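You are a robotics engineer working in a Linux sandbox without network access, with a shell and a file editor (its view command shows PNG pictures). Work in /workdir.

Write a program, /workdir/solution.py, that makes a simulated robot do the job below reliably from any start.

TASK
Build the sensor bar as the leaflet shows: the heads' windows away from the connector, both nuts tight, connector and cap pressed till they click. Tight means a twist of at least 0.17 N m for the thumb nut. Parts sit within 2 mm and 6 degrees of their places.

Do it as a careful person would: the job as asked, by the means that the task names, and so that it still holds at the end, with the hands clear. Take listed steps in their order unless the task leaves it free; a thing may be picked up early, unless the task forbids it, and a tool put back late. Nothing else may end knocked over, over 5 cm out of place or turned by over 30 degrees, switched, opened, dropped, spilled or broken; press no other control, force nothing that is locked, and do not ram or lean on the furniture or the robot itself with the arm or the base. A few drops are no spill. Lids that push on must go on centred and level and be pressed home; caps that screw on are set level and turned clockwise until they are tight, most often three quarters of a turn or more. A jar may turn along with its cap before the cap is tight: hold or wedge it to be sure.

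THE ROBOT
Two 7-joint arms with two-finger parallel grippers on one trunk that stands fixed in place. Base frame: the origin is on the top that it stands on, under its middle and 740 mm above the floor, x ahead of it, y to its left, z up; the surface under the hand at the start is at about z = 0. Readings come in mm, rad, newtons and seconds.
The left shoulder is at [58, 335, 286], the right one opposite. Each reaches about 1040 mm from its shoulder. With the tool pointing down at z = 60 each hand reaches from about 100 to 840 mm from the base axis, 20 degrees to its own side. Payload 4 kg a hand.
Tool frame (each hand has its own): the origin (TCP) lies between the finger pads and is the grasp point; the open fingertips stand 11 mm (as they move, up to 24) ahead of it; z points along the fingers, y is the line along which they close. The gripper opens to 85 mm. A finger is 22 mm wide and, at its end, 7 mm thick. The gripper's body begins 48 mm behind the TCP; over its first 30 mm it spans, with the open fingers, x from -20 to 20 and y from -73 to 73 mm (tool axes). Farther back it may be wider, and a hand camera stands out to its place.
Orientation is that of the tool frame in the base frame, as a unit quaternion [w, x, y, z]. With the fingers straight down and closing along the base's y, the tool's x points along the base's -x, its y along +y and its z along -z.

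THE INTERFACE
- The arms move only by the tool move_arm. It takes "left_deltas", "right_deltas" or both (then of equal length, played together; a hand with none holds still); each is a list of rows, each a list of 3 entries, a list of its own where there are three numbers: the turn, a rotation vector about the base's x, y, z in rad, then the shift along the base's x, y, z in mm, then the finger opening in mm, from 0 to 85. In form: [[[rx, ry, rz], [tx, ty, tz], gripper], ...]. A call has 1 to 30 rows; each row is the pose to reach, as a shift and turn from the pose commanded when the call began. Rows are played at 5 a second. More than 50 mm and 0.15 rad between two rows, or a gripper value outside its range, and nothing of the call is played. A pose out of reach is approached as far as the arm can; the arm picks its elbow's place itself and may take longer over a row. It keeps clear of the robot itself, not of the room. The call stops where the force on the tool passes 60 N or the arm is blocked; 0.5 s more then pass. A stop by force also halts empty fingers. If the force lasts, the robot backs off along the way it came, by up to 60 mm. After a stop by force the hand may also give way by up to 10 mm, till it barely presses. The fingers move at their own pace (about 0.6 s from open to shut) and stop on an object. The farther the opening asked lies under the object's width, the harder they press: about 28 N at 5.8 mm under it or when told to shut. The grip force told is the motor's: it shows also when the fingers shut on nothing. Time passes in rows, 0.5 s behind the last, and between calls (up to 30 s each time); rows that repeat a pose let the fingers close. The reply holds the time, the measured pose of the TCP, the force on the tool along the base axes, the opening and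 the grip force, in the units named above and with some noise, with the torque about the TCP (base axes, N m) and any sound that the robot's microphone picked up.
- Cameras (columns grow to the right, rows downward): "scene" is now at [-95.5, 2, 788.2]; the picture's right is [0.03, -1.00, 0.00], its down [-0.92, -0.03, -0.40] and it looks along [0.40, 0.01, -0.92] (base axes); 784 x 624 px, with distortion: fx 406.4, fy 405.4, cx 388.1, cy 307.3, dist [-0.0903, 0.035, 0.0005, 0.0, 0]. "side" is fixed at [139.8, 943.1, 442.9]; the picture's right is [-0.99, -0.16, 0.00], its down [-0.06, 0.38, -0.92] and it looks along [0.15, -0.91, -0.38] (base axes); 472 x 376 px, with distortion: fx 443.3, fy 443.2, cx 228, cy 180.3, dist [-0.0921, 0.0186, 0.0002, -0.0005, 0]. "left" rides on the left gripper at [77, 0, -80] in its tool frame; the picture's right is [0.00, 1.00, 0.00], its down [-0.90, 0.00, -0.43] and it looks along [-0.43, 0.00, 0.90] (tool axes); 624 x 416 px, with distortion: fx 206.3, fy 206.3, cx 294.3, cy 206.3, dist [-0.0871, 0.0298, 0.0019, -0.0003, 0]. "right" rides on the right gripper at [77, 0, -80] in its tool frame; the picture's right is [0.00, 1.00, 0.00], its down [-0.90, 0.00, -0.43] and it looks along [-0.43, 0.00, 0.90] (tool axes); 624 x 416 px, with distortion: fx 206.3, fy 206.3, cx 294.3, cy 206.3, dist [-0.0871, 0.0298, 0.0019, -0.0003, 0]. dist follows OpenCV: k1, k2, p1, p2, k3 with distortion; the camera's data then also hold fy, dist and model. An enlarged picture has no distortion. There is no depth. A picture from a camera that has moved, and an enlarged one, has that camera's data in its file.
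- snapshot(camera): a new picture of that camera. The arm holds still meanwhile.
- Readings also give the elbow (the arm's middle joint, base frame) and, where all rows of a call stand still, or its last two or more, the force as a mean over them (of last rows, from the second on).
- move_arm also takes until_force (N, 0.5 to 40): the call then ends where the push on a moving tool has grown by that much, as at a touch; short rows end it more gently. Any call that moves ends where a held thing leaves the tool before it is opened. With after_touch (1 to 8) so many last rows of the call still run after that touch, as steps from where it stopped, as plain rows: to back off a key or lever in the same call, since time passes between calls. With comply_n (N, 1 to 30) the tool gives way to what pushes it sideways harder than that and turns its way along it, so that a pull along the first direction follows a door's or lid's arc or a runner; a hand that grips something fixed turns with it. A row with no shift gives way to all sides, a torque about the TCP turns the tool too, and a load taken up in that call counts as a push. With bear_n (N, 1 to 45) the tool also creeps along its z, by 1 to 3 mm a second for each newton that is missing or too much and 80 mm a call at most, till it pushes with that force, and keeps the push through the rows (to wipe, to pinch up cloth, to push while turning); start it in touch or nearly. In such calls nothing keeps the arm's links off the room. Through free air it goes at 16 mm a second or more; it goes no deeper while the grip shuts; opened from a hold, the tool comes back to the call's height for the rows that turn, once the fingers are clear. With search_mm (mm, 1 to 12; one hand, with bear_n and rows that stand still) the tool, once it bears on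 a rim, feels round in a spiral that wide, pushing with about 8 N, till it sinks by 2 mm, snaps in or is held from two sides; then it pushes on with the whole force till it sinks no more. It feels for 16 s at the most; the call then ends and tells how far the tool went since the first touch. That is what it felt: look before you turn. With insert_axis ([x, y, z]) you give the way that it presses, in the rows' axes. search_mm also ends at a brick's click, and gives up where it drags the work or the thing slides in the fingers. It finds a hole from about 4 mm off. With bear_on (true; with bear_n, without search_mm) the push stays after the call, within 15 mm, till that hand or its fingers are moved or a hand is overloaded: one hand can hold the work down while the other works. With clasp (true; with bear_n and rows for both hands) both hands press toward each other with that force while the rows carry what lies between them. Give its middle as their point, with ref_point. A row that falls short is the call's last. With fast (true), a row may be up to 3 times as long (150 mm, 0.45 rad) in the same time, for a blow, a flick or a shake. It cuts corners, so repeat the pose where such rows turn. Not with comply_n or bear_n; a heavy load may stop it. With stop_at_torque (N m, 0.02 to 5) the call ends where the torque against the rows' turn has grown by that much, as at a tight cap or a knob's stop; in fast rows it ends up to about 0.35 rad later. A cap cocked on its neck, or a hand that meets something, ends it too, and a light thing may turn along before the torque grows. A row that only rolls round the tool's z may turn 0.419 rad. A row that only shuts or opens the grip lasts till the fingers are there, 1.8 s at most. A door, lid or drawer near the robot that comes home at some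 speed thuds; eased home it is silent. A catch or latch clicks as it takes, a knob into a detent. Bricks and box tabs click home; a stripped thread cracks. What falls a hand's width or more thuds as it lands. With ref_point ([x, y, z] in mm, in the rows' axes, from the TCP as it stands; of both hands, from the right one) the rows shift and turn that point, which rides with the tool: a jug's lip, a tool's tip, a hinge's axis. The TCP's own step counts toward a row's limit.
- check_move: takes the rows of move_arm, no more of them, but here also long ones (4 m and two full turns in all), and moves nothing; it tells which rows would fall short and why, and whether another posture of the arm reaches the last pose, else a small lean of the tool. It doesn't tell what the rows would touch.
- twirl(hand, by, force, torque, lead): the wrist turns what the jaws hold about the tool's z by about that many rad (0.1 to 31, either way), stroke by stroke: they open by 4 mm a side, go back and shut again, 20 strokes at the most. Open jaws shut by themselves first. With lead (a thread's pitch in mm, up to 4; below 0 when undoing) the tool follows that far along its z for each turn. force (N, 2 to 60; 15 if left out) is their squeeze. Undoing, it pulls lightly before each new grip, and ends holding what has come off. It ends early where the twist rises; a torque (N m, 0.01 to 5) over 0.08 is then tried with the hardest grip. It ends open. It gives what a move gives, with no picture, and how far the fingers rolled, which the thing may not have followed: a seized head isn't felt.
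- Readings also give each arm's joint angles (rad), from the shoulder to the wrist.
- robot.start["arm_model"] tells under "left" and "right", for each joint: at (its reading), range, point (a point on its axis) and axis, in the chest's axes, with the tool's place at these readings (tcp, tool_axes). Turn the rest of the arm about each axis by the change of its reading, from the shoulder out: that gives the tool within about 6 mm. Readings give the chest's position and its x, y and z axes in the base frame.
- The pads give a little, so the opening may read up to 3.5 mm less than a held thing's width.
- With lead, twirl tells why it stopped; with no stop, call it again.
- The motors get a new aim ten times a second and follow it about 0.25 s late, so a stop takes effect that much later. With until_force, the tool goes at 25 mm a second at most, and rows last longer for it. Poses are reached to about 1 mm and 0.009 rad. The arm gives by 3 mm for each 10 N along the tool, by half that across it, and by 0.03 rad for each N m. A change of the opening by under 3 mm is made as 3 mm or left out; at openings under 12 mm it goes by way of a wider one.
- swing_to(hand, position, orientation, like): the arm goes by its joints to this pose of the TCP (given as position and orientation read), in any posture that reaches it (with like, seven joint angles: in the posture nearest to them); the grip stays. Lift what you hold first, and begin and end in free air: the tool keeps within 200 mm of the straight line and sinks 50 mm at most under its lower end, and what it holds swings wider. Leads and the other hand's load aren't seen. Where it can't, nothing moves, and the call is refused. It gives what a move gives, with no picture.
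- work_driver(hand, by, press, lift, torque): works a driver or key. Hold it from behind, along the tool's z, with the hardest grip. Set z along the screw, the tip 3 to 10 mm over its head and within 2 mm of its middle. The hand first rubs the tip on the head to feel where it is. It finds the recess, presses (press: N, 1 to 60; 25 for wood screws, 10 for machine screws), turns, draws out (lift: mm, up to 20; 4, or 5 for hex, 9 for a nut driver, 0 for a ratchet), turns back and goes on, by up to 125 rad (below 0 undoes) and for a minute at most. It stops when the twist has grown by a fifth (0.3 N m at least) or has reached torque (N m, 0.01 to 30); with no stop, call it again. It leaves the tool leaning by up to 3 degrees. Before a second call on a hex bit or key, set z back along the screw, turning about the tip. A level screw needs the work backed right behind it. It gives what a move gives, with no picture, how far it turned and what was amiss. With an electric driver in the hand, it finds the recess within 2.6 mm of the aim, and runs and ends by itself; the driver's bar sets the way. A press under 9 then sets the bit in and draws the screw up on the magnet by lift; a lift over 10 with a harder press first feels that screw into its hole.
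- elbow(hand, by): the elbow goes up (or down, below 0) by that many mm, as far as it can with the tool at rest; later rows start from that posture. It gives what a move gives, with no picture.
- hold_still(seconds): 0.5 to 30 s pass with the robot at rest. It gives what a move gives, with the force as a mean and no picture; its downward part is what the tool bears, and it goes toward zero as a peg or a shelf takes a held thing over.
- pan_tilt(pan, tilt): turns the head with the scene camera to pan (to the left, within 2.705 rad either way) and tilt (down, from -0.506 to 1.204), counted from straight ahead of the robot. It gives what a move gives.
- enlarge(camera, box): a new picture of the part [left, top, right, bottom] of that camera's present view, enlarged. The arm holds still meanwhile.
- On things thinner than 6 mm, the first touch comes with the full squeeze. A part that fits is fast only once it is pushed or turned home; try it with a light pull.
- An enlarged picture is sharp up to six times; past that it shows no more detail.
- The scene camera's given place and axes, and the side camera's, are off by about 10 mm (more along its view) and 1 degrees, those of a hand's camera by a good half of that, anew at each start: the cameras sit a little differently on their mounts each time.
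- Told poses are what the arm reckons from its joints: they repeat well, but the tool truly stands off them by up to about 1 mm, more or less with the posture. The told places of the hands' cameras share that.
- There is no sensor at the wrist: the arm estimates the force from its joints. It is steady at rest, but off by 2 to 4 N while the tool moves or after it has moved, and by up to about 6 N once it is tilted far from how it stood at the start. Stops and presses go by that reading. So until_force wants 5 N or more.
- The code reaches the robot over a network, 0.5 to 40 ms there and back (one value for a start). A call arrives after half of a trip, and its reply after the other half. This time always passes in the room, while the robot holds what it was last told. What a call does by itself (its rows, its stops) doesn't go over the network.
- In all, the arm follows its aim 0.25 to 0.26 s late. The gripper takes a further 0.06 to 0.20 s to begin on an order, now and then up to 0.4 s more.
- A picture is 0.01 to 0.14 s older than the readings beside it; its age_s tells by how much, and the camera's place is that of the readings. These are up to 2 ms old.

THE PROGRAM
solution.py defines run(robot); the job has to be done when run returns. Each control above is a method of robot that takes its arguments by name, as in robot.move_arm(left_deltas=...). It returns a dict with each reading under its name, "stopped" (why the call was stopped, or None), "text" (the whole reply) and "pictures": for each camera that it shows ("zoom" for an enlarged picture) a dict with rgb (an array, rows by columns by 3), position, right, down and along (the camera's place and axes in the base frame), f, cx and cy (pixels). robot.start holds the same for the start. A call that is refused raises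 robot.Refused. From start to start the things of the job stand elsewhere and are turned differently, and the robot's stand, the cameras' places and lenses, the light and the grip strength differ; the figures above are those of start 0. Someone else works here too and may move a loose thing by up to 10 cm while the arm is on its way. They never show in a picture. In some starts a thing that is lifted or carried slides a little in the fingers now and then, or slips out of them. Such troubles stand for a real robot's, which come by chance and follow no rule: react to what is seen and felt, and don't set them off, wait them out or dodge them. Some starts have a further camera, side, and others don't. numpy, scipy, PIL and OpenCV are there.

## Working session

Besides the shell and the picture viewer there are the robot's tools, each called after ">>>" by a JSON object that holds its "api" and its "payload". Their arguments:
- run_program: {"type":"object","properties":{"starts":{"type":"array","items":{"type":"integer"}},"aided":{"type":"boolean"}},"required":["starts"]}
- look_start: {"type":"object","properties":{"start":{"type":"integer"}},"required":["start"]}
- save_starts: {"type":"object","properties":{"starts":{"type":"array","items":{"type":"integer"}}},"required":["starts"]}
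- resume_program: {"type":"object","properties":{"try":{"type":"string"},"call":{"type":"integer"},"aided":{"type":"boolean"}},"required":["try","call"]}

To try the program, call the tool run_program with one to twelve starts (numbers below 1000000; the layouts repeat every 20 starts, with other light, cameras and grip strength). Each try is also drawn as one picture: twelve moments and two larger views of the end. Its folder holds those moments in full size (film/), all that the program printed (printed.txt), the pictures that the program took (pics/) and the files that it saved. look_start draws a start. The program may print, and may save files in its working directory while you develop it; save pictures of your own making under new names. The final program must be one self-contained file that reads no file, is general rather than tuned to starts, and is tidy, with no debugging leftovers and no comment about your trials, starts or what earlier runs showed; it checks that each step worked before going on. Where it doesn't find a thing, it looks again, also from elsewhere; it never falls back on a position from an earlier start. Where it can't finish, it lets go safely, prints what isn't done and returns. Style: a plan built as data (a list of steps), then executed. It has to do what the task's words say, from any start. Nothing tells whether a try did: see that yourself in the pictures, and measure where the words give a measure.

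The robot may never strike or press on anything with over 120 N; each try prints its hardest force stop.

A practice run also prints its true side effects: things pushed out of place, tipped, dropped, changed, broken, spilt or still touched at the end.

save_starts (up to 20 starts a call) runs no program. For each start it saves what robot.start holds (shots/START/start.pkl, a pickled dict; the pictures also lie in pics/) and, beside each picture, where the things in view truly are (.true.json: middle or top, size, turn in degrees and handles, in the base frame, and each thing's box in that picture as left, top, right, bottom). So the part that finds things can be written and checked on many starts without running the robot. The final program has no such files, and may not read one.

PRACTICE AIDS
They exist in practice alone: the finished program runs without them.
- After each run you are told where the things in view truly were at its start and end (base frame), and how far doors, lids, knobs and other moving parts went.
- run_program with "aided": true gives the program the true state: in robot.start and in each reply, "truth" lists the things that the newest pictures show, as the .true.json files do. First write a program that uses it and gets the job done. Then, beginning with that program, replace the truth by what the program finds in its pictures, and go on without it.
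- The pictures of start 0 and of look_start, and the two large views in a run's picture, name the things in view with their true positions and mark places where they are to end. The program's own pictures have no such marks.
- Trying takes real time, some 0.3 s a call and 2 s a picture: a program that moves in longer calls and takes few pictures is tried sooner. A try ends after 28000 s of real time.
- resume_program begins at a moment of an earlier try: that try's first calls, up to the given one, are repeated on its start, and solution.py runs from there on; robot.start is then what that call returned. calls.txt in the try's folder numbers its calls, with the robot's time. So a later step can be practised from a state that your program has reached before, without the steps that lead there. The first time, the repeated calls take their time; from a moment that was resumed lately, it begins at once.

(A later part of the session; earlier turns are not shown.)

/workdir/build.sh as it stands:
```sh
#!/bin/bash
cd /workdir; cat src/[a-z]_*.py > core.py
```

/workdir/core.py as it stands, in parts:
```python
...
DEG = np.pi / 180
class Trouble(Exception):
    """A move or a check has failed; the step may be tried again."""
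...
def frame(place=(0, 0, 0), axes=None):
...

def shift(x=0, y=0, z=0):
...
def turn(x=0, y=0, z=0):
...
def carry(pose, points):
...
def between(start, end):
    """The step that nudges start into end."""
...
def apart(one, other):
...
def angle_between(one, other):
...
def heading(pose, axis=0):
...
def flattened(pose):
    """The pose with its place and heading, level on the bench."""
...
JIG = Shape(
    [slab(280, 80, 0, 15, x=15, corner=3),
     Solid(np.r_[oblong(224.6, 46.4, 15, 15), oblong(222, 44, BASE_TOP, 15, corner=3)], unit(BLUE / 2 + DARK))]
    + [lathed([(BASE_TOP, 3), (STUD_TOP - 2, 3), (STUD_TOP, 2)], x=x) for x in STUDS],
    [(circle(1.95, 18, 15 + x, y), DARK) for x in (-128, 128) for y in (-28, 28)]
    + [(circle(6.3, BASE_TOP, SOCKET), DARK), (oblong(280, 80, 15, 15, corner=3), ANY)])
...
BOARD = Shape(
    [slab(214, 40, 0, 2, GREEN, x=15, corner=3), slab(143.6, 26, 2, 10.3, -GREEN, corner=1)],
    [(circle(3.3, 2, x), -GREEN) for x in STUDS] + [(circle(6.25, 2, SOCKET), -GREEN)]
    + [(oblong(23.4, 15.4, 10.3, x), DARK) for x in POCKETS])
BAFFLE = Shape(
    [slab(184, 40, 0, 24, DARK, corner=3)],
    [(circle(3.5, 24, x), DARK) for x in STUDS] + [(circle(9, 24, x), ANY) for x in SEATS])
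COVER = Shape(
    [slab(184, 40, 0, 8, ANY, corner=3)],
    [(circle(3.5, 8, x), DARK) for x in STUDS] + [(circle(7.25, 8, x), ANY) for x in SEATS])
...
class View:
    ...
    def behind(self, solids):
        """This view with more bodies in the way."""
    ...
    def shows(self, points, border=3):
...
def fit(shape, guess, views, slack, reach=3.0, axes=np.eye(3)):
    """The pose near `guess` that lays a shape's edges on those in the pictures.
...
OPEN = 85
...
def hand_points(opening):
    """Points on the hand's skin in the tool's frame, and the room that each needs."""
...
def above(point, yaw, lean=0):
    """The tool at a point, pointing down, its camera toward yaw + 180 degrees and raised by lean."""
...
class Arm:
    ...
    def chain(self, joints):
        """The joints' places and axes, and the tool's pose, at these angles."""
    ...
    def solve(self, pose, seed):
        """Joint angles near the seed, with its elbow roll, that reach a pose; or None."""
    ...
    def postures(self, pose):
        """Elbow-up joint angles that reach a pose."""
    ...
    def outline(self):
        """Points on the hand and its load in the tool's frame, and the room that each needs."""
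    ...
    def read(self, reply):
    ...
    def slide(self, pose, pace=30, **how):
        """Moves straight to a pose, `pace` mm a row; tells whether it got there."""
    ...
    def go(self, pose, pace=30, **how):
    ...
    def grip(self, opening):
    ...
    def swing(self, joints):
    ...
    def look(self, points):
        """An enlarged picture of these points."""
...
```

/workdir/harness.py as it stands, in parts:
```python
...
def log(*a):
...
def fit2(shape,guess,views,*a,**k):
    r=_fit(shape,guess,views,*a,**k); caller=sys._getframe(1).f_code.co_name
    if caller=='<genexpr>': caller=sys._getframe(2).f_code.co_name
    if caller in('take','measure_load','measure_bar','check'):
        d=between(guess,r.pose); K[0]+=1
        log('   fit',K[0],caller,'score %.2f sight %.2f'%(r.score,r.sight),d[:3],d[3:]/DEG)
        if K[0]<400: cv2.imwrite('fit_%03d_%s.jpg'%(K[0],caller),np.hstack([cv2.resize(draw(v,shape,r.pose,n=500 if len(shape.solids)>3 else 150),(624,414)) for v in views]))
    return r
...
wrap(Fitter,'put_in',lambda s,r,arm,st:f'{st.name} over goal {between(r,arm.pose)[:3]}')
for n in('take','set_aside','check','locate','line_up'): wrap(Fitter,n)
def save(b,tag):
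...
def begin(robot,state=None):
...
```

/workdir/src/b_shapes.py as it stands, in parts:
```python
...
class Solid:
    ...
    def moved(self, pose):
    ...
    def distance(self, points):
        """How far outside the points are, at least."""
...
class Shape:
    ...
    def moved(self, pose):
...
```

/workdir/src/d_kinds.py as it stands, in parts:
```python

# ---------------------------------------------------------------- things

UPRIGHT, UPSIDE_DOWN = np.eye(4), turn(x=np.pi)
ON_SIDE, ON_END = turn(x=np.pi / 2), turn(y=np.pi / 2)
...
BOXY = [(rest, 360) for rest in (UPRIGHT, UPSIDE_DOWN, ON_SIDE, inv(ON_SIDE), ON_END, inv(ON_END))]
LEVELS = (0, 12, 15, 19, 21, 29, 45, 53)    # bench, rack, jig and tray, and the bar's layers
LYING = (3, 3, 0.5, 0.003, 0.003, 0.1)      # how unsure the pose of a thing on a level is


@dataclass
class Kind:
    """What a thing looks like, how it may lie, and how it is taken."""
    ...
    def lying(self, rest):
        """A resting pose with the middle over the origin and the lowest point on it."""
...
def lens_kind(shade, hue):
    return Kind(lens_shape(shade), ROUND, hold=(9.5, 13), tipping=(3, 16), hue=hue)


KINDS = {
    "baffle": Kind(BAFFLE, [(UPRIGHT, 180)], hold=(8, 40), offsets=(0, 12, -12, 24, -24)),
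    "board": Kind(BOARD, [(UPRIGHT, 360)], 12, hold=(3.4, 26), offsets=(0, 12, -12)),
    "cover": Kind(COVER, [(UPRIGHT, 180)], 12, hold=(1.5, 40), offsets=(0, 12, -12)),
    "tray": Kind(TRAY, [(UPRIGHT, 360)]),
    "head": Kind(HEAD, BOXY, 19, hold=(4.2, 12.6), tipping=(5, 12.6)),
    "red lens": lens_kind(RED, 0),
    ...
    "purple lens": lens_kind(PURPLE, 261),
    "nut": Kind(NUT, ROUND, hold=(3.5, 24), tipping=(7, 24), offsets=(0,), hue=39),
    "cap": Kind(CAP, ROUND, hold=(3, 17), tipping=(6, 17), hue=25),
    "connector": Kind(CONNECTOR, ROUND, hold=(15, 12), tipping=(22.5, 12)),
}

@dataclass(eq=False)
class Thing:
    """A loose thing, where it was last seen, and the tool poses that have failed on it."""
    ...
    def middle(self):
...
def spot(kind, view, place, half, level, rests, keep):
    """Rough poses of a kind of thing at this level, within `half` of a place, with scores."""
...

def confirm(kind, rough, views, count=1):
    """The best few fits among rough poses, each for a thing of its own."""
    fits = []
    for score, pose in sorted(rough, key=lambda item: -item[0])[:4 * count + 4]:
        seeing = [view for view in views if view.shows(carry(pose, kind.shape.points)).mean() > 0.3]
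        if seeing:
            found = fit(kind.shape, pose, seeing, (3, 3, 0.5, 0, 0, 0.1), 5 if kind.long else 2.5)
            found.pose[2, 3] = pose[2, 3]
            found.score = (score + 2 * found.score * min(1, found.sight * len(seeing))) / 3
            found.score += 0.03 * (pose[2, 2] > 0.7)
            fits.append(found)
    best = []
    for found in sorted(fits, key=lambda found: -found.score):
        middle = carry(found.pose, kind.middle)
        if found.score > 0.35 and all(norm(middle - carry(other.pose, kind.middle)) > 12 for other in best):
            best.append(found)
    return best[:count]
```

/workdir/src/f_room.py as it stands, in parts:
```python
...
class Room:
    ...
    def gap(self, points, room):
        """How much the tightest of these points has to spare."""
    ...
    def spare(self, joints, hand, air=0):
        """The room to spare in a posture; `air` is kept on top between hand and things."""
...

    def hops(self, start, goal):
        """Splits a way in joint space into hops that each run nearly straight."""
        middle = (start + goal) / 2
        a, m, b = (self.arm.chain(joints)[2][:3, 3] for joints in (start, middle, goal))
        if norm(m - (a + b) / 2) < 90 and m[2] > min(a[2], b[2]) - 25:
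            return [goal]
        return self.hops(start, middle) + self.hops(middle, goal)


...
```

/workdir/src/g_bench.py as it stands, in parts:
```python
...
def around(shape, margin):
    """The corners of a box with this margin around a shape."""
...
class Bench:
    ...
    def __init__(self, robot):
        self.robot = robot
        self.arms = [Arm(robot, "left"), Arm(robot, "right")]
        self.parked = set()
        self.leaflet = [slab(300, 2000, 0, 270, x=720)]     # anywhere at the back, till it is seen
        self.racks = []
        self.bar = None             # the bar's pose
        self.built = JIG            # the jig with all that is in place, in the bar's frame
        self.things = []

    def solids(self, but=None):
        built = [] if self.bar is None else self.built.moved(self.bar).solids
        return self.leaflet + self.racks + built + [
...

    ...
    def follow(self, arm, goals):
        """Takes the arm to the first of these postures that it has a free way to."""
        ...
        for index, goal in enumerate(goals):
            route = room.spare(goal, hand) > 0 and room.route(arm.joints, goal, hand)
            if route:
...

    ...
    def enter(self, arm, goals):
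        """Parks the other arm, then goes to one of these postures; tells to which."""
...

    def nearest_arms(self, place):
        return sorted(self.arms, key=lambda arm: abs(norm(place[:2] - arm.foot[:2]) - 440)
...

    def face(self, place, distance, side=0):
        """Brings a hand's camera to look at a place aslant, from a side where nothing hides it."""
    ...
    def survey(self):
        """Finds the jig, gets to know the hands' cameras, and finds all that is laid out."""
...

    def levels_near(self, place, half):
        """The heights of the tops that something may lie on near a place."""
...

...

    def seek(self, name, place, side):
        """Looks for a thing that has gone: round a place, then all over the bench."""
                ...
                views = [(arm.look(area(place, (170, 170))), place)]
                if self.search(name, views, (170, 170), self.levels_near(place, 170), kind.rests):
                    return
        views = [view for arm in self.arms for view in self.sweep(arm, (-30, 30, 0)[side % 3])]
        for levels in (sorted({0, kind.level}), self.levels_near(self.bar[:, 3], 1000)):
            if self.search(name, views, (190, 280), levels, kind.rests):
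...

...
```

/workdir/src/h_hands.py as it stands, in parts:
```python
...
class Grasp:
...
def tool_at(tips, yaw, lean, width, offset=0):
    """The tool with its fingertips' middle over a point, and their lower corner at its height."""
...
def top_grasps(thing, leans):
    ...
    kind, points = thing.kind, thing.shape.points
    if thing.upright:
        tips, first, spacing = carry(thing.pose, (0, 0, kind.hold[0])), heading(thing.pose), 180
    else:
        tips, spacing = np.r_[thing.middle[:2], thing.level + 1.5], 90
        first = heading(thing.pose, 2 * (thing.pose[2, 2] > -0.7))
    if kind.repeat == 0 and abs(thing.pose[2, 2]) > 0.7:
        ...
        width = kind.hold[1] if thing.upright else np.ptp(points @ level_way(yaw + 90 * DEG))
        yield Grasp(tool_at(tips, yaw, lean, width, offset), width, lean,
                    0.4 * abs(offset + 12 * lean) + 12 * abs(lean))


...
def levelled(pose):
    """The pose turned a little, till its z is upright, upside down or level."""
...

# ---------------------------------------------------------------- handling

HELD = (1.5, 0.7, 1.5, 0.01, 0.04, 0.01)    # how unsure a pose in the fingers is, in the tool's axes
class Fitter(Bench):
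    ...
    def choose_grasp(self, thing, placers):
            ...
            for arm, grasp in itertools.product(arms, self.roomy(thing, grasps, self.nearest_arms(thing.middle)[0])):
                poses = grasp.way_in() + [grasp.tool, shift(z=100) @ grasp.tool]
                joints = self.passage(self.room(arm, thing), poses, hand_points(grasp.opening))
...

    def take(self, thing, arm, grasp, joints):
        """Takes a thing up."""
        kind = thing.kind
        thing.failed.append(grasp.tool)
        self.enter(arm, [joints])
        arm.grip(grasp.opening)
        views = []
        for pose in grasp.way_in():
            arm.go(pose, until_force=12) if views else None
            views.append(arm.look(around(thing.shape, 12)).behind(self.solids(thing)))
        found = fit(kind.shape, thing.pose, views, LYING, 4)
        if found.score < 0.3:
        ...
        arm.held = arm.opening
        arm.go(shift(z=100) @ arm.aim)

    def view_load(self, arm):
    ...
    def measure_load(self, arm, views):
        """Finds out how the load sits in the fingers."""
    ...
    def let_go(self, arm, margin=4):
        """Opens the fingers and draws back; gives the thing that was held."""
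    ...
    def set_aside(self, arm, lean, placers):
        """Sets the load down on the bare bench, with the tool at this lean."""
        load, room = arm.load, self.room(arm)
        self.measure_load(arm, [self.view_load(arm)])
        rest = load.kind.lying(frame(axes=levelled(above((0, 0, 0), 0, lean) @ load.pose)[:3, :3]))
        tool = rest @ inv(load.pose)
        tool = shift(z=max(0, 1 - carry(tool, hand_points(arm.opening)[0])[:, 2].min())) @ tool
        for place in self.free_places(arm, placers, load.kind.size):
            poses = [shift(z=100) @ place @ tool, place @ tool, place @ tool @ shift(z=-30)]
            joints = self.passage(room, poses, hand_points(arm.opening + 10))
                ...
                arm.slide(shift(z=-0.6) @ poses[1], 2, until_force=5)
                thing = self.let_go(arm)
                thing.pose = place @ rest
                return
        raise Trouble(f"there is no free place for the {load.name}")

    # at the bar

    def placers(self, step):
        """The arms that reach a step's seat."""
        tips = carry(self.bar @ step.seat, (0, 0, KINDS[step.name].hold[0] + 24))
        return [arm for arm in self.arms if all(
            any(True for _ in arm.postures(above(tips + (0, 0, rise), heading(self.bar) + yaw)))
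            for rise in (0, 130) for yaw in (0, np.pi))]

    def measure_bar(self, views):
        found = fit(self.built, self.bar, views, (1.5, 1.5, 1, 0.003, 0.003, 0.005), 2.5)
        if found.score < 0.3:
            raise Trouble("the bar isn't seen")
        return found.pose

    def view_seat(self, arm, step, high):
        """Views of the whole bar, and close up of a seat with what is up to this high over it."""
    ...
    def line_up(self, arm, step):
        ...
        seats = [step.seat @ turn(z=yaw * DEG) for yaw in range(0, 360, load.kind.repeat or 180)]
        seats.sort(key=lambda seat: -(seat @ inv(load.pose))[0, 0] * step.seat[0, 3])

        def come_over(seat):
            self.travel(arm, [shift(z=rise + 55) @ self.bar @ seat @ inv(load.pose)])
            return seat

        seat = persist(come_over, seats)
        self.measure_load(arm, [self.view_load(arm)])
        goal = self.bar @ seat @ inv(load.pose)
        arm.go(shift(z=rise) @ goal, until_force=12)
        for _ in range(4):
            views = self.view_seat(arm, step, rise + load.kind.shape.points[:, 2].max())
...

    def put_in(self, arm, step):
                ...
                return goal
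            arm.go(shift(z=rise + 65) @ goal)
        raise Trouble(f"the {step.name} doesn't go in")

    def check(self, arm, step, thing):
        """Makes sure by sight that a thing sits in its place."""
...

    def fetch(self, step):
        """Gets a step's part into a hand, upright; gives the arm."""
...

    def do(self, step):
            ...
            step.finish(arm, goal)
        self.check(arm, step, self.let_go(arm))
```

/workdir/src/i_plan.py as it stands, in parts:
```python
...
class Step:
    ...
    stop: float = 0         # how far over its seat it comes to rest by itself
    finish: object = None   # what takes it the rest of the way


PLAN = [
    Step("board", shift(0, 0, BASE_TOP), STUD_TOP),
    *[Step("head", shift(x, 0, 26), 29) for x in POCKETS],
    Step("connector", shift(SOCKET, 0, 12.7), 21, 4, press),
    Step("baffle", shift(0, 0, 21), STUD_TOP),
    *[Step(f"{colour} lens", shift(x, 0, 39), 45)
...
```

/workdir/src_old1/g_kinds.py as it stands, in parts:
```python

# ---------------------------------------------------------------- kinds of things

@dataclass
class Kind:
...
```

```bash
cd /workdir/src; python3 - <<'E'
def edit(f,*pairs):
    s=open(f).read()
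    for a,b in zip(pairs[::2],pairs[1::2]):
        assert s.count(a)==1,(f,a,s.count(a))
        s=s.replace(a,b)
    open(f,'w').write(s)
def cut(f,a,b,new):
    s=open(f).read(); i=s.index(a); j=s.index(b,i) if b else len(s)
    open(f,'w').write(s[:i]+new+s[j:])
import inspect
open('../ed.py','w').write('''def edit(f,*pairs):
    f='/workdir/src/'+f; s=open(f).read()
    for a,b in zip(pairs[::2],pairs[1::2]):
        assert s.count(a)==1,(f,a,s.count(a))
        s=s.replace(a,b)
    open(f,'w').write(s)
def cut(f,a,b,new):
    f='/workdir/src/'+f; s=open(f).read(); i=s.index(a); j=s.index(b,i) if b else len(s)
    open(f,'w').write(s[:i]+new+s[j:])
''')
edit('f_room.py','''    def hops(self, start, goal):''','''    def lowest(self, pose, hand, air):
        """The pose at the least height at which the hand has this much air all round."""
        pose = shift(z=air + 3 - carry(pose, hand[0])[:, 2].min()) @ pose
        while pose[2, 3] < 300 and self.gap(carry(pose, hand[0]), hand[1] + air) < 0:
            pose = shift(z=5) @ pose
        return pose

    def skim(self, start, goal, hand, air):
        """Postures from over start to over goal that keep the hand low over the bench; or None."""
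        ends = [carry(self.arm.chain(joints)[2], hand[0]) for joints in np.linspace(start, goal, 7)]
        line = np.linspace(start, goal, 4 * int(norm(np.diff(ends, axis=0), axis=2).max(1).sum() / 110) + 5)
        poses = [self.lowest(self.arm.chain(joints)[2], hand, air) for joints in line]
        heights = maximum_filter([pose[2, 3] for pose in poses], 7, mode="nearest")
        stops = [self.arm.solve(shift(z=height - pose[2, 3]) @ pose, joints)
                 for joints, pose, height in list(zip(line, poses, heights))[::4]]
        if any(stop is None for stop in stops) or any(
                self.spare(joints, hand, air / 2) < 0
                for a, b in zip(stops, stops[1:]) for joints in np.linspace(a, b, 5)):
            return None
        return stops

    def hops(self, start, goal):''')
edit('d_kinds.py','''LEVELS = (0, 12, 15, 19, 21, 29, 45, 53)    # bench, rack, jig and tray, and the bar's layers
''','''LEANING = [(turn(x=roll * DEG) @ turn(y=pitch * DEG), 360) for roll, pitch in
           ((0, 5), (0, -5), (0, 11), (0, -11), (0, 18), (0, -18), (22, 0), (-22, 0))]
''','''
# ---------------------------------------------------------------- things
''','''
# ---------------------------------------------------------------- kinds of things
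''',
'Kind(BAFFLE, [(UPRIGHT, 180)],','Kind(BAFFLE, [(UPRIGHT, 180)] + LEANING[::2],',
'Kind(BOARD, [(UPRIGHT, 360)], 12, hold=(3.4, 26)','Kind(BOARD, [(UPRIGHT, 360)] + LEANING, 12, hold=(2.6, 26)',
'Kind(COVER, [(UPRIGHT, 180)], 12, hold=(1.5, 40)','Kind(COVER, [(UPRIGHT, 180)] + LEANING[::2], 12, hold=(1, 40)',
'hold=(8, 40)','hold=(4, 40)','hold=(4.2, 12.6)','hold=(3.3, 12.6)','hold=(9.5, 13)','hold=(9.1, 13)','hold=(3.5, 24)','hold=(2, 24)','hold=(3, 17)','hold=(2, 17)','hold=(15, 12)','hold=(14.2, 12)',
'tipping=(3, 16)','tipping=(-3.3, 16)','tipping=(5, 12.6)','tipping=(-1, 12.6)','tipping=(7, 24)','tipping=(0.6, 24)','tipping=(6, 17)','tipping=(0.6, 17)','tipping=(22.5, 12)','tipping=(14.7, 12)',
'''def confirm(''','''def refine(thing, views, reach=4):
    """The fit of a thing as it is thought to lie or, if that is clearly better, tilted or raised."""
    plain = fit(thing.kind.shape, thing.pose, views, LYING, reach)
    free = fit(thing.kind.shape, plain.pose, views, (4, 4, 4, 0.12, 0.12, 0.1), reach + 2 * thing.kind.long)
    return free if free.score > plain.score + 0.08 else plain


def confirm(''')
edit('g_bench.py','''        self.built = JIG            # the jig with all that is in place, in the bar's frame
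        self.things = []
''','''        self.done = []              # the steps whose parts are in place
        self.things = []            # all that is loose, the last handled first

    def built(self, but=None):
        """The jig with all that is in place, in the bar's frame."""
        return sum((step.shape for step in self.done if step is not but), JIG)
''','self.built.moved(self.bar)','self.built().moved(self.bar)',
'''    def nearest_arms(''','''    def convey(self, arm, goals):
        """Carries the load low over the bench to over one of these postures; tells to which."""
        room, hand, air = self.room(arm), arm.outline(), 12 + 0.05 * arm.load.kind.size
        for index, goal in enumerate(goals):
            stops = room.skim(arm.joints, goal, hand, air)
            if stops:
                arm.go(shift(z=arm.chain(stops[0])[2][2, 3] - arm.pose[2, 3]) @ arm.aim, 15)
                for joints in stops[1:]:
                    arm.swing(joints)
                return index
        arm.go(room.lowest(arm.aim, hand, 50), 15)
        return self.follow(arm, [arm.solve(room.lowest(arm.chain(goal)[2], hand, 50), goal) for goal in goals])

    def nearest_arms(''',
'route = room.spare(goal, hand) > 0 and','route = goal is not None and room.spare(goal, hand) > 0 and')
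cut('g_bench.py','    def levels_near','    def seek','''    def levels_near(self, name, place, half):
        """The heights that a thing may have come to lie at, near a place."""
        levels = {0} | {step.seat[2, 3] for step in PLAN
                        if step.name == name and apart(self.bar, frame(place)) < half + 140}
        for solid in self.solids():
            top = solid.points[:, 2].max()
            if solid.distance(np.array([[*place[:2], top]]))[0] < half and np.ptp(solid.points[:, :2], axis=0).max() > 60:
                levels.add(round(top))
        return [level for level in sorted(levels) if level < 60 and level - 1 not in levels]

    def update(self, thing, view):
        """Finds a thing again in a view, where it was or nearby; tells whether it is there."""
        kind, place = thing.kind, thing.middle
        view = view.behind(self.solids(thing))
        levels = self.levels_near(thing.name, place, 130)
        searches = [((9, 9), [thing.level], kind.rests[:1] if kind.long else kind.rests),
                    ((130, 130), levels, kind.rests)]
        for half, levels, rests in searches:
            rough = [item for level in levels for item in spot(kind, view, place, half, level, rests, 2)]
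            for found in confirm(kind, rough + [(0.5, thing.pose)], [view]):
                if found.score > 0.45 or half[0] > 9:
                    thing.pose = found.pose
                    return True
        return False

    def examine(self, thing, side):
        """Looks at a thing and its neighbours; tells whether it is there."""
        arm = self.face(thing.middle, 280 if thing.kind.long else 210, side)
        wide = arm.look(around(thing.shape, 130))
        for other in sorted(self.things, key=lambda other: -other.kind.size):
            points = other.shape.points
            near = min(solid.distance(points).min() for solid in thing.shape.solids) < 110
            if other is not thing and near and wide.behind(self.solids(other)).shows(points).mean() > 0.4:
                self.update(other, wide)
        if not self.update(thing, wide):
            return False
        close = arm.look(around(thing.shape, 14))
        if not self.update(thing, close):
            return False
        found = refine(thing, [close.behind(self.solids(thing))])
        if angle_between(found.pose, thing.pose) > 2 * DEG or apart(found.pose, thing.pose) > 2:
            thing.pose = found.pose
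        return True

''')
edit('g_bench.py','self.levels_near(place, 170)','self.levels_near(name, place, 170)','self.levels_near(self.bar[:, 3], 1000)','self.levels_near(name, self.bar[:3, 3], 1000)')
edit('h_hands.py','''    if thing.upright:
        tips, first, spacing = carry(thing.pose, (0, 0, kind.hold[0])), heading(thing.pose), 180
    else:
        tips, spacing = np.r_[thing.middle[:2], thing.level + 1.5], 90
''','''    if thing.upright:
        base, tips, first, spacing = thing.pose, (0, 0, kind.hold[0]), 0, 180
    else:
        base, tips, spacing = np.eye(4), np.r_[thing.middle[:2], thing.level + 1.5], 90
''','yield Grasp(tool_at(tips, yaw, lean, width, offset)','yield Grasp(base @ tool_at(tips, yaw, lean, width, offset)',
'found = fit(kind.shape, thing.pose, views, LYING, 4)','found = refine(thing, views)',
'''        kind = thing.kind
        thing.failed.append''','''        thing.failed.append''',
'shift(z=100) @ grasp.tool]','shift(z=70) @ grasp.tool]',
'''        arm.go(shift(z=100) @ arm.aim)
''','''        arm.go(shift(z=15) @ arm.aim, 8)
''',
'''shift(z=100) @ place @ tool, place @ tool,''','''shift(z=70) @ place @ tool, place @ tool,''',
'''                self.enter(arm, [joints])
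                arm.go(shift(z=14) @ poses[1], until_force=12)
                arm.slide(shift(z=-0.6) @ poses[1], 2, until_force=5)
                thing = self.let_go(arm)
                thing.pose = place @ rest
                return
''','''                self.convey(arm, [joints])
                self.measure_load(arm, [self.view_load(arm)])
                rest, tool = landing(arm, lean)
                arm.go(shift(z=10) @ place @ tool, 10, until_force=8)
                arm.slide(shift(z=-0.6) @ place @ tool, 2, until_force=5)
                self.let_go(arm).pose = place @ rest
                return
''',
'''        self.measure_load(arm, [self.view_load(arm)])
        rest = load.kind.lying(frame(axes=levelled(above((0, 0, 0), 0, lean) @ load.pose)[:3, :3]))
        tool = rest @ inv(load.pose)
        tool = shift(z=max(0, 1 - carry(tool, hand_points(arm.opening)[0])[:, 2].min())) @ tool
''','''        tool = landing(arm, lean)[1]
''',
'''# ---------------------------------------------------------------- handling
''','''def landing(arm, lean):
    """The poses of the load and the tool when it is set down at the origin with about this lean."""
    load = arm.load
    rest = load.kind.lying(frame(axes=levelled(above((0, 0, 0), 0, lean) @ load.pose)[:3, :3]))
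    tool = rest @ inv(load.pose)
    return rest, shift(z=max(0, 0.8 - carry(tool, hand_points(arm.opening)[0])[:, 2].min())) @ tool


# ---------------------------------------------------------------- handling
''','for rise in (0, 130)','for rise in (0, 110)',
'def measure_bar(self, views):\n        found = fit(self.built,','def measure_bar(self, views, but=None):\n        found = fit(self.built(but),')
cut('h_hands.py','        seats.sort(key','        for _ in range(4):','''        seats.sort(key=lambda seat: -(seat @ inv(load.pose))[0, 0] * step.seat[0, 3])
        options = [(seat, joints) for seat in seats for joints in sorted(itertools.islice(
            arm.postures(shift(z=rise) @ self.bar @ seat @ inv(load.pose)), 3), key=arm.effort)]
        seat = options[self.convey(arm, [joints for _, joints in options])][0]
        self.measure_load(arm, [self.view_load(arm)])
        goal = self.bar @ seat @ inv(load.pose)
        arm.go(shift(z=rise) @ goal, 10, until_force=8)
''')
edit('h_hands.py','arm.go(shift(z=rise + 65) @ goal)','arm.go(shift(z=rise + 15) @ goal, 10)')
cut('h_hands.py','    def check(','    def fetch','''    def sits(self, step, views):
        """Whether the pictures show a step's part in its place."""
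        bar = self.measure_bar([view.behind(step.shape.moved(self.bar).solids) for view in views], step)
        views = [view.behind(self.built(step).moved(bar).solids) for view in views]
        found = fit(KINDS[step.name].shape, bar @ step.seat, views, (1.5, 1.5, 1.5, 0.04, 0.04, 0.04), 3)
        miss = between(bar @ step.seat, found.pose)
        return found.score > 0.3 and norm(miss[:3]) < 1.8 and norm(miss[3:]) < 5 * DEG

''')
cut('h_hands.py','        self.check(arm, step',None,'''        thing = self.let_go(arm)
        if not self.sits(step, self.view_seat(arm, step, thing.kind.shape.points[:, 2].max())):
            raise Trouble(f"the {step.name} doesn't sit in its place")
        self.things.remove(thing)
        self.done.append(step)

    def recover(self):
        """After a failure: empties the hands and lifts them clear."""
        for arm in self.arms:
            load = arm.load
            if load and arm.opening > arm.held - 4:
                self.set_aside(arm, 0, [arm])
            elif load:
                arm.load = None
                self.things.insert(0, replace(load, pose=flattened(arm.pose @ load.pose)))
            if arm not in self.parked:
                arm.grip(min(OPEN, max(arm.opening + 6, 30)))
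                arm.slide(shift(z=max(0, 130 - arm.pose[2, 3])) @ arm.aim, 15, until_force=15)
''')
edit('i_plan.py','''@dataclass
class Step:''','''@dataclass(eq=False)
class Step:''','''# what takes it the rest of the way
''','''# what takes it the rest of the way

    @property
    def shape(self):
        return KINDS[self.name].shape.moved(self.seat)
''')
E
cd ..; ./build.sh
sed -i "s/if caller in('take','measure_load','measure_bar','check')/if caller in('refine','measure_load','measure_bar','sits')/; s/'set_aside','check','locate'/'set_aside','locate'/" harness.py
cat > solution.py <<'E'
import sys; sys.path.insert(0,'/workdir')
from harness import *
def run(robot):
    b=begin(robot)
    try:
        b.survey(); save(b,0)
        for i,step in enumerate(PLAN):
            for k in range(3):
                log('STEP',i,step.name)
                try: b.do(step); save(b,i+1); break
                except Trouble as e:
                    print(i,e); log('TROUBLE',e)
                    if 'slipped' not in str(e): return
                    b.recover()
    except Exception as e:
        log(traceback.format_exc()); print(repr(e))
E
```

```text
(no output)
```

>>> {"api": "run_program", "payload": {"starts": [0,1]}}

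```text
start 0: the program ran to its end; ended at 213 s after 66 calls; force stops 0; side effects: sb board is still touched; picture: runs/014_start0/film.png
truly, at the start (base frame, mm): circuit board middle [286.0, 346.0, 17.0], turned -65.0 degrees; light baffle middle [516.0, 384.0, 12.0], turned -63.0 degrees; cover plate middle [212.0, 317.0, 16.0], turned -65.0 degrees; sensor head middle [195.0, -126.0, 24.0], turned -103.0 degrees; red lens middle [459.0, -377.0, 8.0], turned -130.0 degrees; sensor head middle [184.0, -174.0, 24.0], turned -103.0 degrees; green lens middle [176.0, -27.0, 8.0], turned 98.0 degrees; sensor head middle [172.0, -223.0, 24.0], turned -103.0 degrees; yellow lens middle [466.0, -155.0, 8.0], turned 59.0 degrees; sensor head middle [161.0, -272.0, 24.0], turned -103.0 degrees; purple lens middle [437.0, -4.0, 8.0], turned -10.0 degrees; thumb nut middle [209.0, 19.0, 7.0], turned -9.0 degrees; thumb nut middle [423.0, -73.0, 7.0], turned 135.0 degrees; round connector middle [110.0, -402.0, 10.0], turned 4.0 degrees; connector cap middle [367.0, -49.0, 7.0], turned 179.0 degrees; leaflet middle [611.0, -48.0, 133.0], turned -94.0 degrees
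truly, at the end (base frame, mm): circuit board middle [287.0, 347.0, 111.0], turned -65.0 degrees; light baffle middle [516.0, 384.0, 12.0], turned -63.0 degrees; cover plate middle [212.0, 317.0, 16.0], turned -65.0 degrees; sensor head middle [195.0, -126.0, 24.0], turned -103.0 degrees; red lens middle [459.0, -377.0, 8.0], turned -130.0 degrees; sensor head middle [184.0, -174.0, 24.0], turned -103.0 degrees; green lens middle [176.0, -27.0, 8.0], turned 98.0 degrees; sensor head middle [172.0, -223.0, 24.0], turned -103.0 degrees; yellow lens middle [466.0, -155.0, 8.0], turned 59.0 degrees; sensor head middle [161.0, -272.0, 24.0], turned -103.0 degrees; purple lens middle [437.0, -4.0, 8.0], turned -10.0 degrees; thumb nut middle [209.0, 19.0, 7.0], turned -9.0 degrees; thumb nut middle [423.0, -73.0, 7.0], turned 135.0 degrees; round connector middle [110.0, -402.0, 10.0], turned 4.0 degrees; connector cap middle [367.0, -49.0, 7.0], turned 179.0 degrees; plate rest middle [248.0, 334.0, 6.0], turned -65.0 degrees
0 the right arm finds no free way

start 1: the program ran to its end; ended at 253 s after 114 calls; force stops 0; side effects: sb board is still touched; picture: runs/014_start1/film.png
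truly, at the start (base frame, mm): circuit board middle [317.0, 358.0, 17.0], turned -110.0 degrees; light baffle middle [507.0, 415.0, 12.0], turned -166.0 degrees; cover plate middle [243.0, 389.0, 16.0], turned -110.0 degrees; sensor head middle [180.0, -170.0, 24.0], turned -98.0 degrees; red lens middle [397.0, -53.0, 8.0], turned -117.0 degrees; sensor head middle [173.0, -219.0, 24.0], turned -98.0 degrees; green lens middle [169.0, -77.0, 8.0], turned 89.0 degrees; sensor head middle [165.0, -269.0, 24.0], turned -98.0 degrees; yellow lens middle [469.0, -350.0, 8.0], turned -18.0 degrees; sensor head middle [158.0, -318.0, 24.0], turned -98.0 degrees; purple lens middle [328.0, -436.0, 8.0], turned -130.0 degrees; thumb nut middle [213.0, 92.0, 7.0], turned -139.0 degrees; thumb nut middle [435.0, 57.0, 7.0], turned 10.0 degrees; round connector middle [415.0, -1.0, 10.0], turned -125.0 degrees; connector cap middle [447.0, -240.0, 7.0], turned -8.0 degrees; leaflet middle [598.0, -63.0, 133.0], turned -98.0 degrees
truly, at the end (base frame, mm): circuit board middle [315.0, 49.0, 80.0], turned -90.0 degrees; light baffle middle [507.0, 415.0, 12.0], turned -166.0 degrees; cover plate middle [243.0, 389.0, 16.0], turned -110.0 degrees; sensor head middle [180.0, -170.0, 24.0], turned -98.0 degrees; red lens middle [397.0, -53.0, 8.0], turned -117.0 degrees; sensor head middle [173.0, -219.0, 24.0], turned -98.0 degrees; green lens middle [169.0, -77.0, 8.0], turned 89.0 degrees; sensor head middle [165.0, -269.0, 24.0], turned -98.0 degrees; yellow lens middle [469.0, -350.0, 8.0], turned -18.0 degrees; sensor head middle [158.0, -318.0, 24.0], turned -98.0 degrees; purple lens middle [328.0, -436.0, 8.0], turned -130.0 degrees; thumb nut middle [213.0,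 92.0, 7.0], turned -139.0 degrees; thumb nut middle [435.0, 57.0, 7.0], turned 10.0 degrees; round connector middle [415.0, -1.0, 10.0], turned -125.0 degrees; connector cap middle [447.0, -240.0, 7.0], turned -8.0 degrees; bar base middle [315.0, 50.0, 34.0], turned -90.0 degrees
0 the board doesn't go in
```

```bash
cd /workdir; sed -n '/STEP/,$p' runs/014_start0/log.txt | cut -c1-200 | tail -12;  sed -n '/STEP/,$p' runs/014_start1/log.txt | cut -c1-200 | sed -n '5,50p'
```

```text
 114s c57       swing_to right  [287.  346.6 144.9] F [ 0.4 -0.1 -0.9] op 85.1 t 200.4  
 115s c58       move_arm right  [287.  346.6 144.7] F [ 0.4  0.  -0.9] op 36.3 t 201.7  
 117s c60       move_arm right {'until_force': 12} [286.7 346.9  72.5] F [ 1.5 -1.   0.2] op 36.3 t 205.3  
 117s c61    fit 3 refine score 0.79 sight 1.00 [-0.24  0.09  0.51] [ 0.11  0.11 -0.06]
 117s c61    fit 4 refine score 0.79 sight 1.00 [-0.02 -0.02  0.  ] [-0.09  0.33  0.  ]
 118s c62       move_arm right {'until_force': 8} [285.8 349.7  60.6] F [ 1.  -1.1  1.4] op 36.3 t 206.9  
 119s c63       move_arm right {'until_force': 8} [282.5 355.2  39.5] F [ 0.6 -0.5  1.3] op 36.3 t 208.8  
 119s c64       move_arm right  [282.5 355.3  40. ] F [ 0.7 -0.1  2.2] op 25.9 t 210.0  
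 120s c65       move_arm right  [282.5 355.2  54.8] F [ 0.5 -0.2  0.1] op 25.9 t 211.1  
 121s c66       move_arm right  [283.  355.4 134.4] F [ 0.3 -0.4 -0.7] op 25.9 t 213.2  
 121s c66 !! set_aside the right arm finds no free way
 121s c66 TROUBLE the right arm finds no free way
 106s c56 update baffle True [509.27 414.79   0.  ] yaw 13.7 tilt 0.0
 107s c56 update board True [322.71 371.35  12.  ] yaw -109.7 tilt 0.0
 108s c57 update board True [322.36 371.44  12.  ] yaw -109.6 tilt 0.0
 108s c57    fit 1 refine score 0.77 sight 0.88 [ 0.02  0.01 -0.16] [ 0.06 -0.03  0.02]
 108s c57    fit 2 refine score 0.77 sight 0.79 [ 0.19  0.09 -0.56] [ 0.17 -0.54  0.07]
 108s c57 choose_grasp board left [322.36 371.44  38.53] yaw -109.6 tilt 180.0 w 26.0 op 36.0 cost -6.6 final True
 109s c58       swing_to right  [497.4  95.5 293.1] F [ 1.3  0.6 -0.6] op 85.3 t 188.9  
 110s c59       swing_to right  [ 616.4 -209.9  303.3] F [1.9 2.1 0.2] op 85.3 t 191.3  
 111s c60       swing_to right  [ 551.1 -507.4  308.6] F [ 1.8  1.6 -0.3] op 85.3 t 193.6  
 112s c61       swing_to right  [ 102.4 -740.4  301.8] F [1.8 1.  1.1] op 85.3 t 197.4  
 113s c62       swing_to right  [ -88.7 -704.7  233.1] F [1.1 1.5 2.5] op 85.3 t 199.4  
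 114s c63       swing_to left  [228.  626.2 184.2] F [-0.6  0.3 -0.2] op 85.3 t 202.6  
 115s c64       swing_to left  [322.6 371.4 143.1] F [1.7 1.2 0. ] op 85.3 t 205.7  
 116s c65       move_arm left  [322.7 371.6 143.1] F [1.7 1.2 0. ] op 35.7 t 207.2  
 117s c67       move_arm left {'until_force': 12} [321.2 371.9  73.9] F [0.1 1.4 0.9] op 35.7 t 210.8  
 118s c68    fit 3 refine score 0.76 sight 1.00 [ 0.23  1.09 -0.25] [ 0.1  -0.    0.11]
 118s c68    fit 4 refine score 0.76 sight 1.00 [-0.02 -0.01 -0.04] [0.15 0.22 0.  ]
 119s c69       move_arm left {'until_force': 8} [321.9 372.3  61.2] F [-0.4  1.4  0.6] op 35.7 t 212.6  
 119s c70       move_arm left {'until_force': 8} [322.  372.3  38.9] F [0.7 0.4 2.3] op 35.7 t 214.5  
 120s c71       move_arm left  [321.9 372.3  39. ] F [0.4 0.6 2.3] op 26.1 t 215.8  
 121s c72       move_arm left  [322.  372.4  54. ] F [0.8 0.9 0.8] op 26.1 t 216.9  
 121s c73       move_arm left  [321.8 372.4  58.1] F [1.3 1.2 1.3] op 26.1 t 218.0  
 122s c74       swing_to left  [352.  307.  103.4] F [-0.5  0.1  1. ] op 26.1 t 219.7  
 123s c75       swing_to left  [362.3 229.4 102.8] F [-0.6  2.6 -0.7] op 26.1 t 221.4  
 124s c76       swing_to left  [350.4 146.3 102.5] F [0.  1.3 2.1] op 26.1 t 223.0  
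 125s c77       swing_to left  [315.   64.2 102.5] F [0.7 2.7 1.4] op 26.1 t 224.7  
 126s c78    fit 5 measure_load score 0.69 sight 0.75 [0.4  0.03 0.03] [ 0.17  0.18 -0.09]
 126s c78 measure_load [  0.49  -0.37 -26.89] yaw -180.0 tilt 0.2
 126s c79       move_arm left {'until_force': 8} [313.8  64.   99.6] F [0.3 1.7 2. ] op 26.1 t 225.7  
 128s c81    fit 6 measure_load score 0.66 sight 0.37 [-0.16  0.25  0.07] [-0.07 -0.03  0.06]
 128s c81 measure_load [  0.74  -0.21 -26.81] yaw -179.9 tilt 0.2
 128s c81    fit 7 measure_bar score 0.93 sight 0.13 [ 1.68  0.   -0.78] [-0.07  0.    0.23]
 128s c82       move_arm left  [315.5  64.4  99.1] F [0.8 1.7 1.2] op 26.1 t 226.9  
 130s c84    fit 8 measure_load score 0.66 sight 0.37 [ 0.02 -0.15 -0.02] [-0.01 -0.03 -0.02]
 130s c84 measure_load [  0.59  -0.23 -26.84] yaw -179.9 tilt 0.1
 130s c84    fit 9 measure_bar score 0.95 sight 0.13 [ 1.77  0.01 -0.62] [-0.07  0.    0.21]
 130s c85       move_arm left  [315.5  64.3  99.2] F [0.8 1.8 1.1] op 26.1 t 228.2  
 131s c86       move_arm left {'until_force': 8} [315.9  63.9  90.7] F [1.  2.4 0.6] op 26.1 t 229.6  
 132s c87       move_arm left {'until_force': 8} [315.9  64.1  86.8] F [0.2 2.  1.1] op 26.1 t 231.0 stopped in row 4 (left hand): the force on the tool changed by as much as was asked; the commanded 
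 132s c88       move_arm left  [316.7  64.1 102.1] F [ 0.2  0.6 -0.7] op 26.1 t 232.1  
 133s c89       move_arm left  [316.4  64.2 102.8] F [ 0.   1.  -0.7] op 26.1 t 233.1  
 133s c90       swing_to left  [313.8  64.2 102.7] F [ 1.1  0.5 -0.5] op 26.1 t 233.9  
 134s c91    fit 10 measure_load score 0.72 sight 0.75 [ 0.12  0.01 -0.01] [ 0.33  0.06 -0.06]
 134s c91 measure_load [  0.6   -0.35 -26.85] yaw -180.0 tilt 0.5
 134s c92       move_arm left {'until_force': 8} [314.4  64.   99.4] F [0.8 1.3 0.8] op 26.1 t 234.9  
 136s c94    fit 11 measure_load score 0.61 sight 0.38 [-0.13  0.17  0.09] [-0.1  -0.08  0.06]
```

```bash
cd /workdir/runs/014_start1; python3 ../../sheet.py ../../v/a.png 1 0 fit_008_measure_load.jpg fit_009_measure_bar.jpg; grep -E "calibrate|fit|^.{10,16}move_arm" log.txt | tail -12 | cut -c1-150;  grep calibrate log.txt
```

```text
 136s c94    fit 11 measure_load score 0.61 sight 0.38 [-0.13  0.17  0.09] [-0.1  -0.08  0.06]
 136s c94    fit 12 measure_bar score 0.94 sight 0.13 [ 1.74  0.01 -0.42] [-0.06  0.    0.2 ]
 136s c95       move_arm left  [316.4  64.2  99.5] F [0.4 1.  1.2] op 26.1 t 236.2  
 137s c97    fit 13 measure_load score 0.63 sight 0.38 [-0.   -0.   -0.05] [-0.06  0.06 -0.  ]
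 138s c97    fit 14 measure_bar score 0.91 sight 0.13 [ 1.59  0.   -0.6 ] [-0.09  0.    0.21]
 138s c98       move_arm left  [316.3  64.2  99.2] F [0.4 1.  1.2] op 26.1 t 237.5  
 139s c99       move_arm left {'until_force': 8} [315.8  63.8  90.9] F [0.5 1.4 0.9] op 26.1 t 238.8  
 143s c104    fit 15 measure_load score 0.71 sight 0.75 [ 0.11 -0.21 -0.05] [ 0.13  0.12 -0.05]
 144s c107    fit 16 measure_load score 0.67 sight 0.37 [-0.11  0.09  0.07] [-0.05 -0.14  0.05]
 144s c107    fit 17 measure_bar score 0.96 sight 0.13 [ 1.67  0.   -0.46] [-0.07  0.    0.2 ]
 146s c110    fit 18 measure_load score 0.61 sight 0.37 [-0.03  0.08 -0.02] [-0.11  0.12  0.07]
 146s c110    fit 19 measure_bar score 0.92 sight 0.13 [ 1.68  0.01 -0.65] [-0.06  0.    0.24]
  22s c21 calibrate left [ 0.78 -0.84  4.46] [316.07  65.48   0.  ] yaw -89.9 tilt 0.0
  47s c45 calibrate right [-3.7  -0.25  3.38] [314.59  64.62   0.  ] yaw -90.0 tilt 0.0
```

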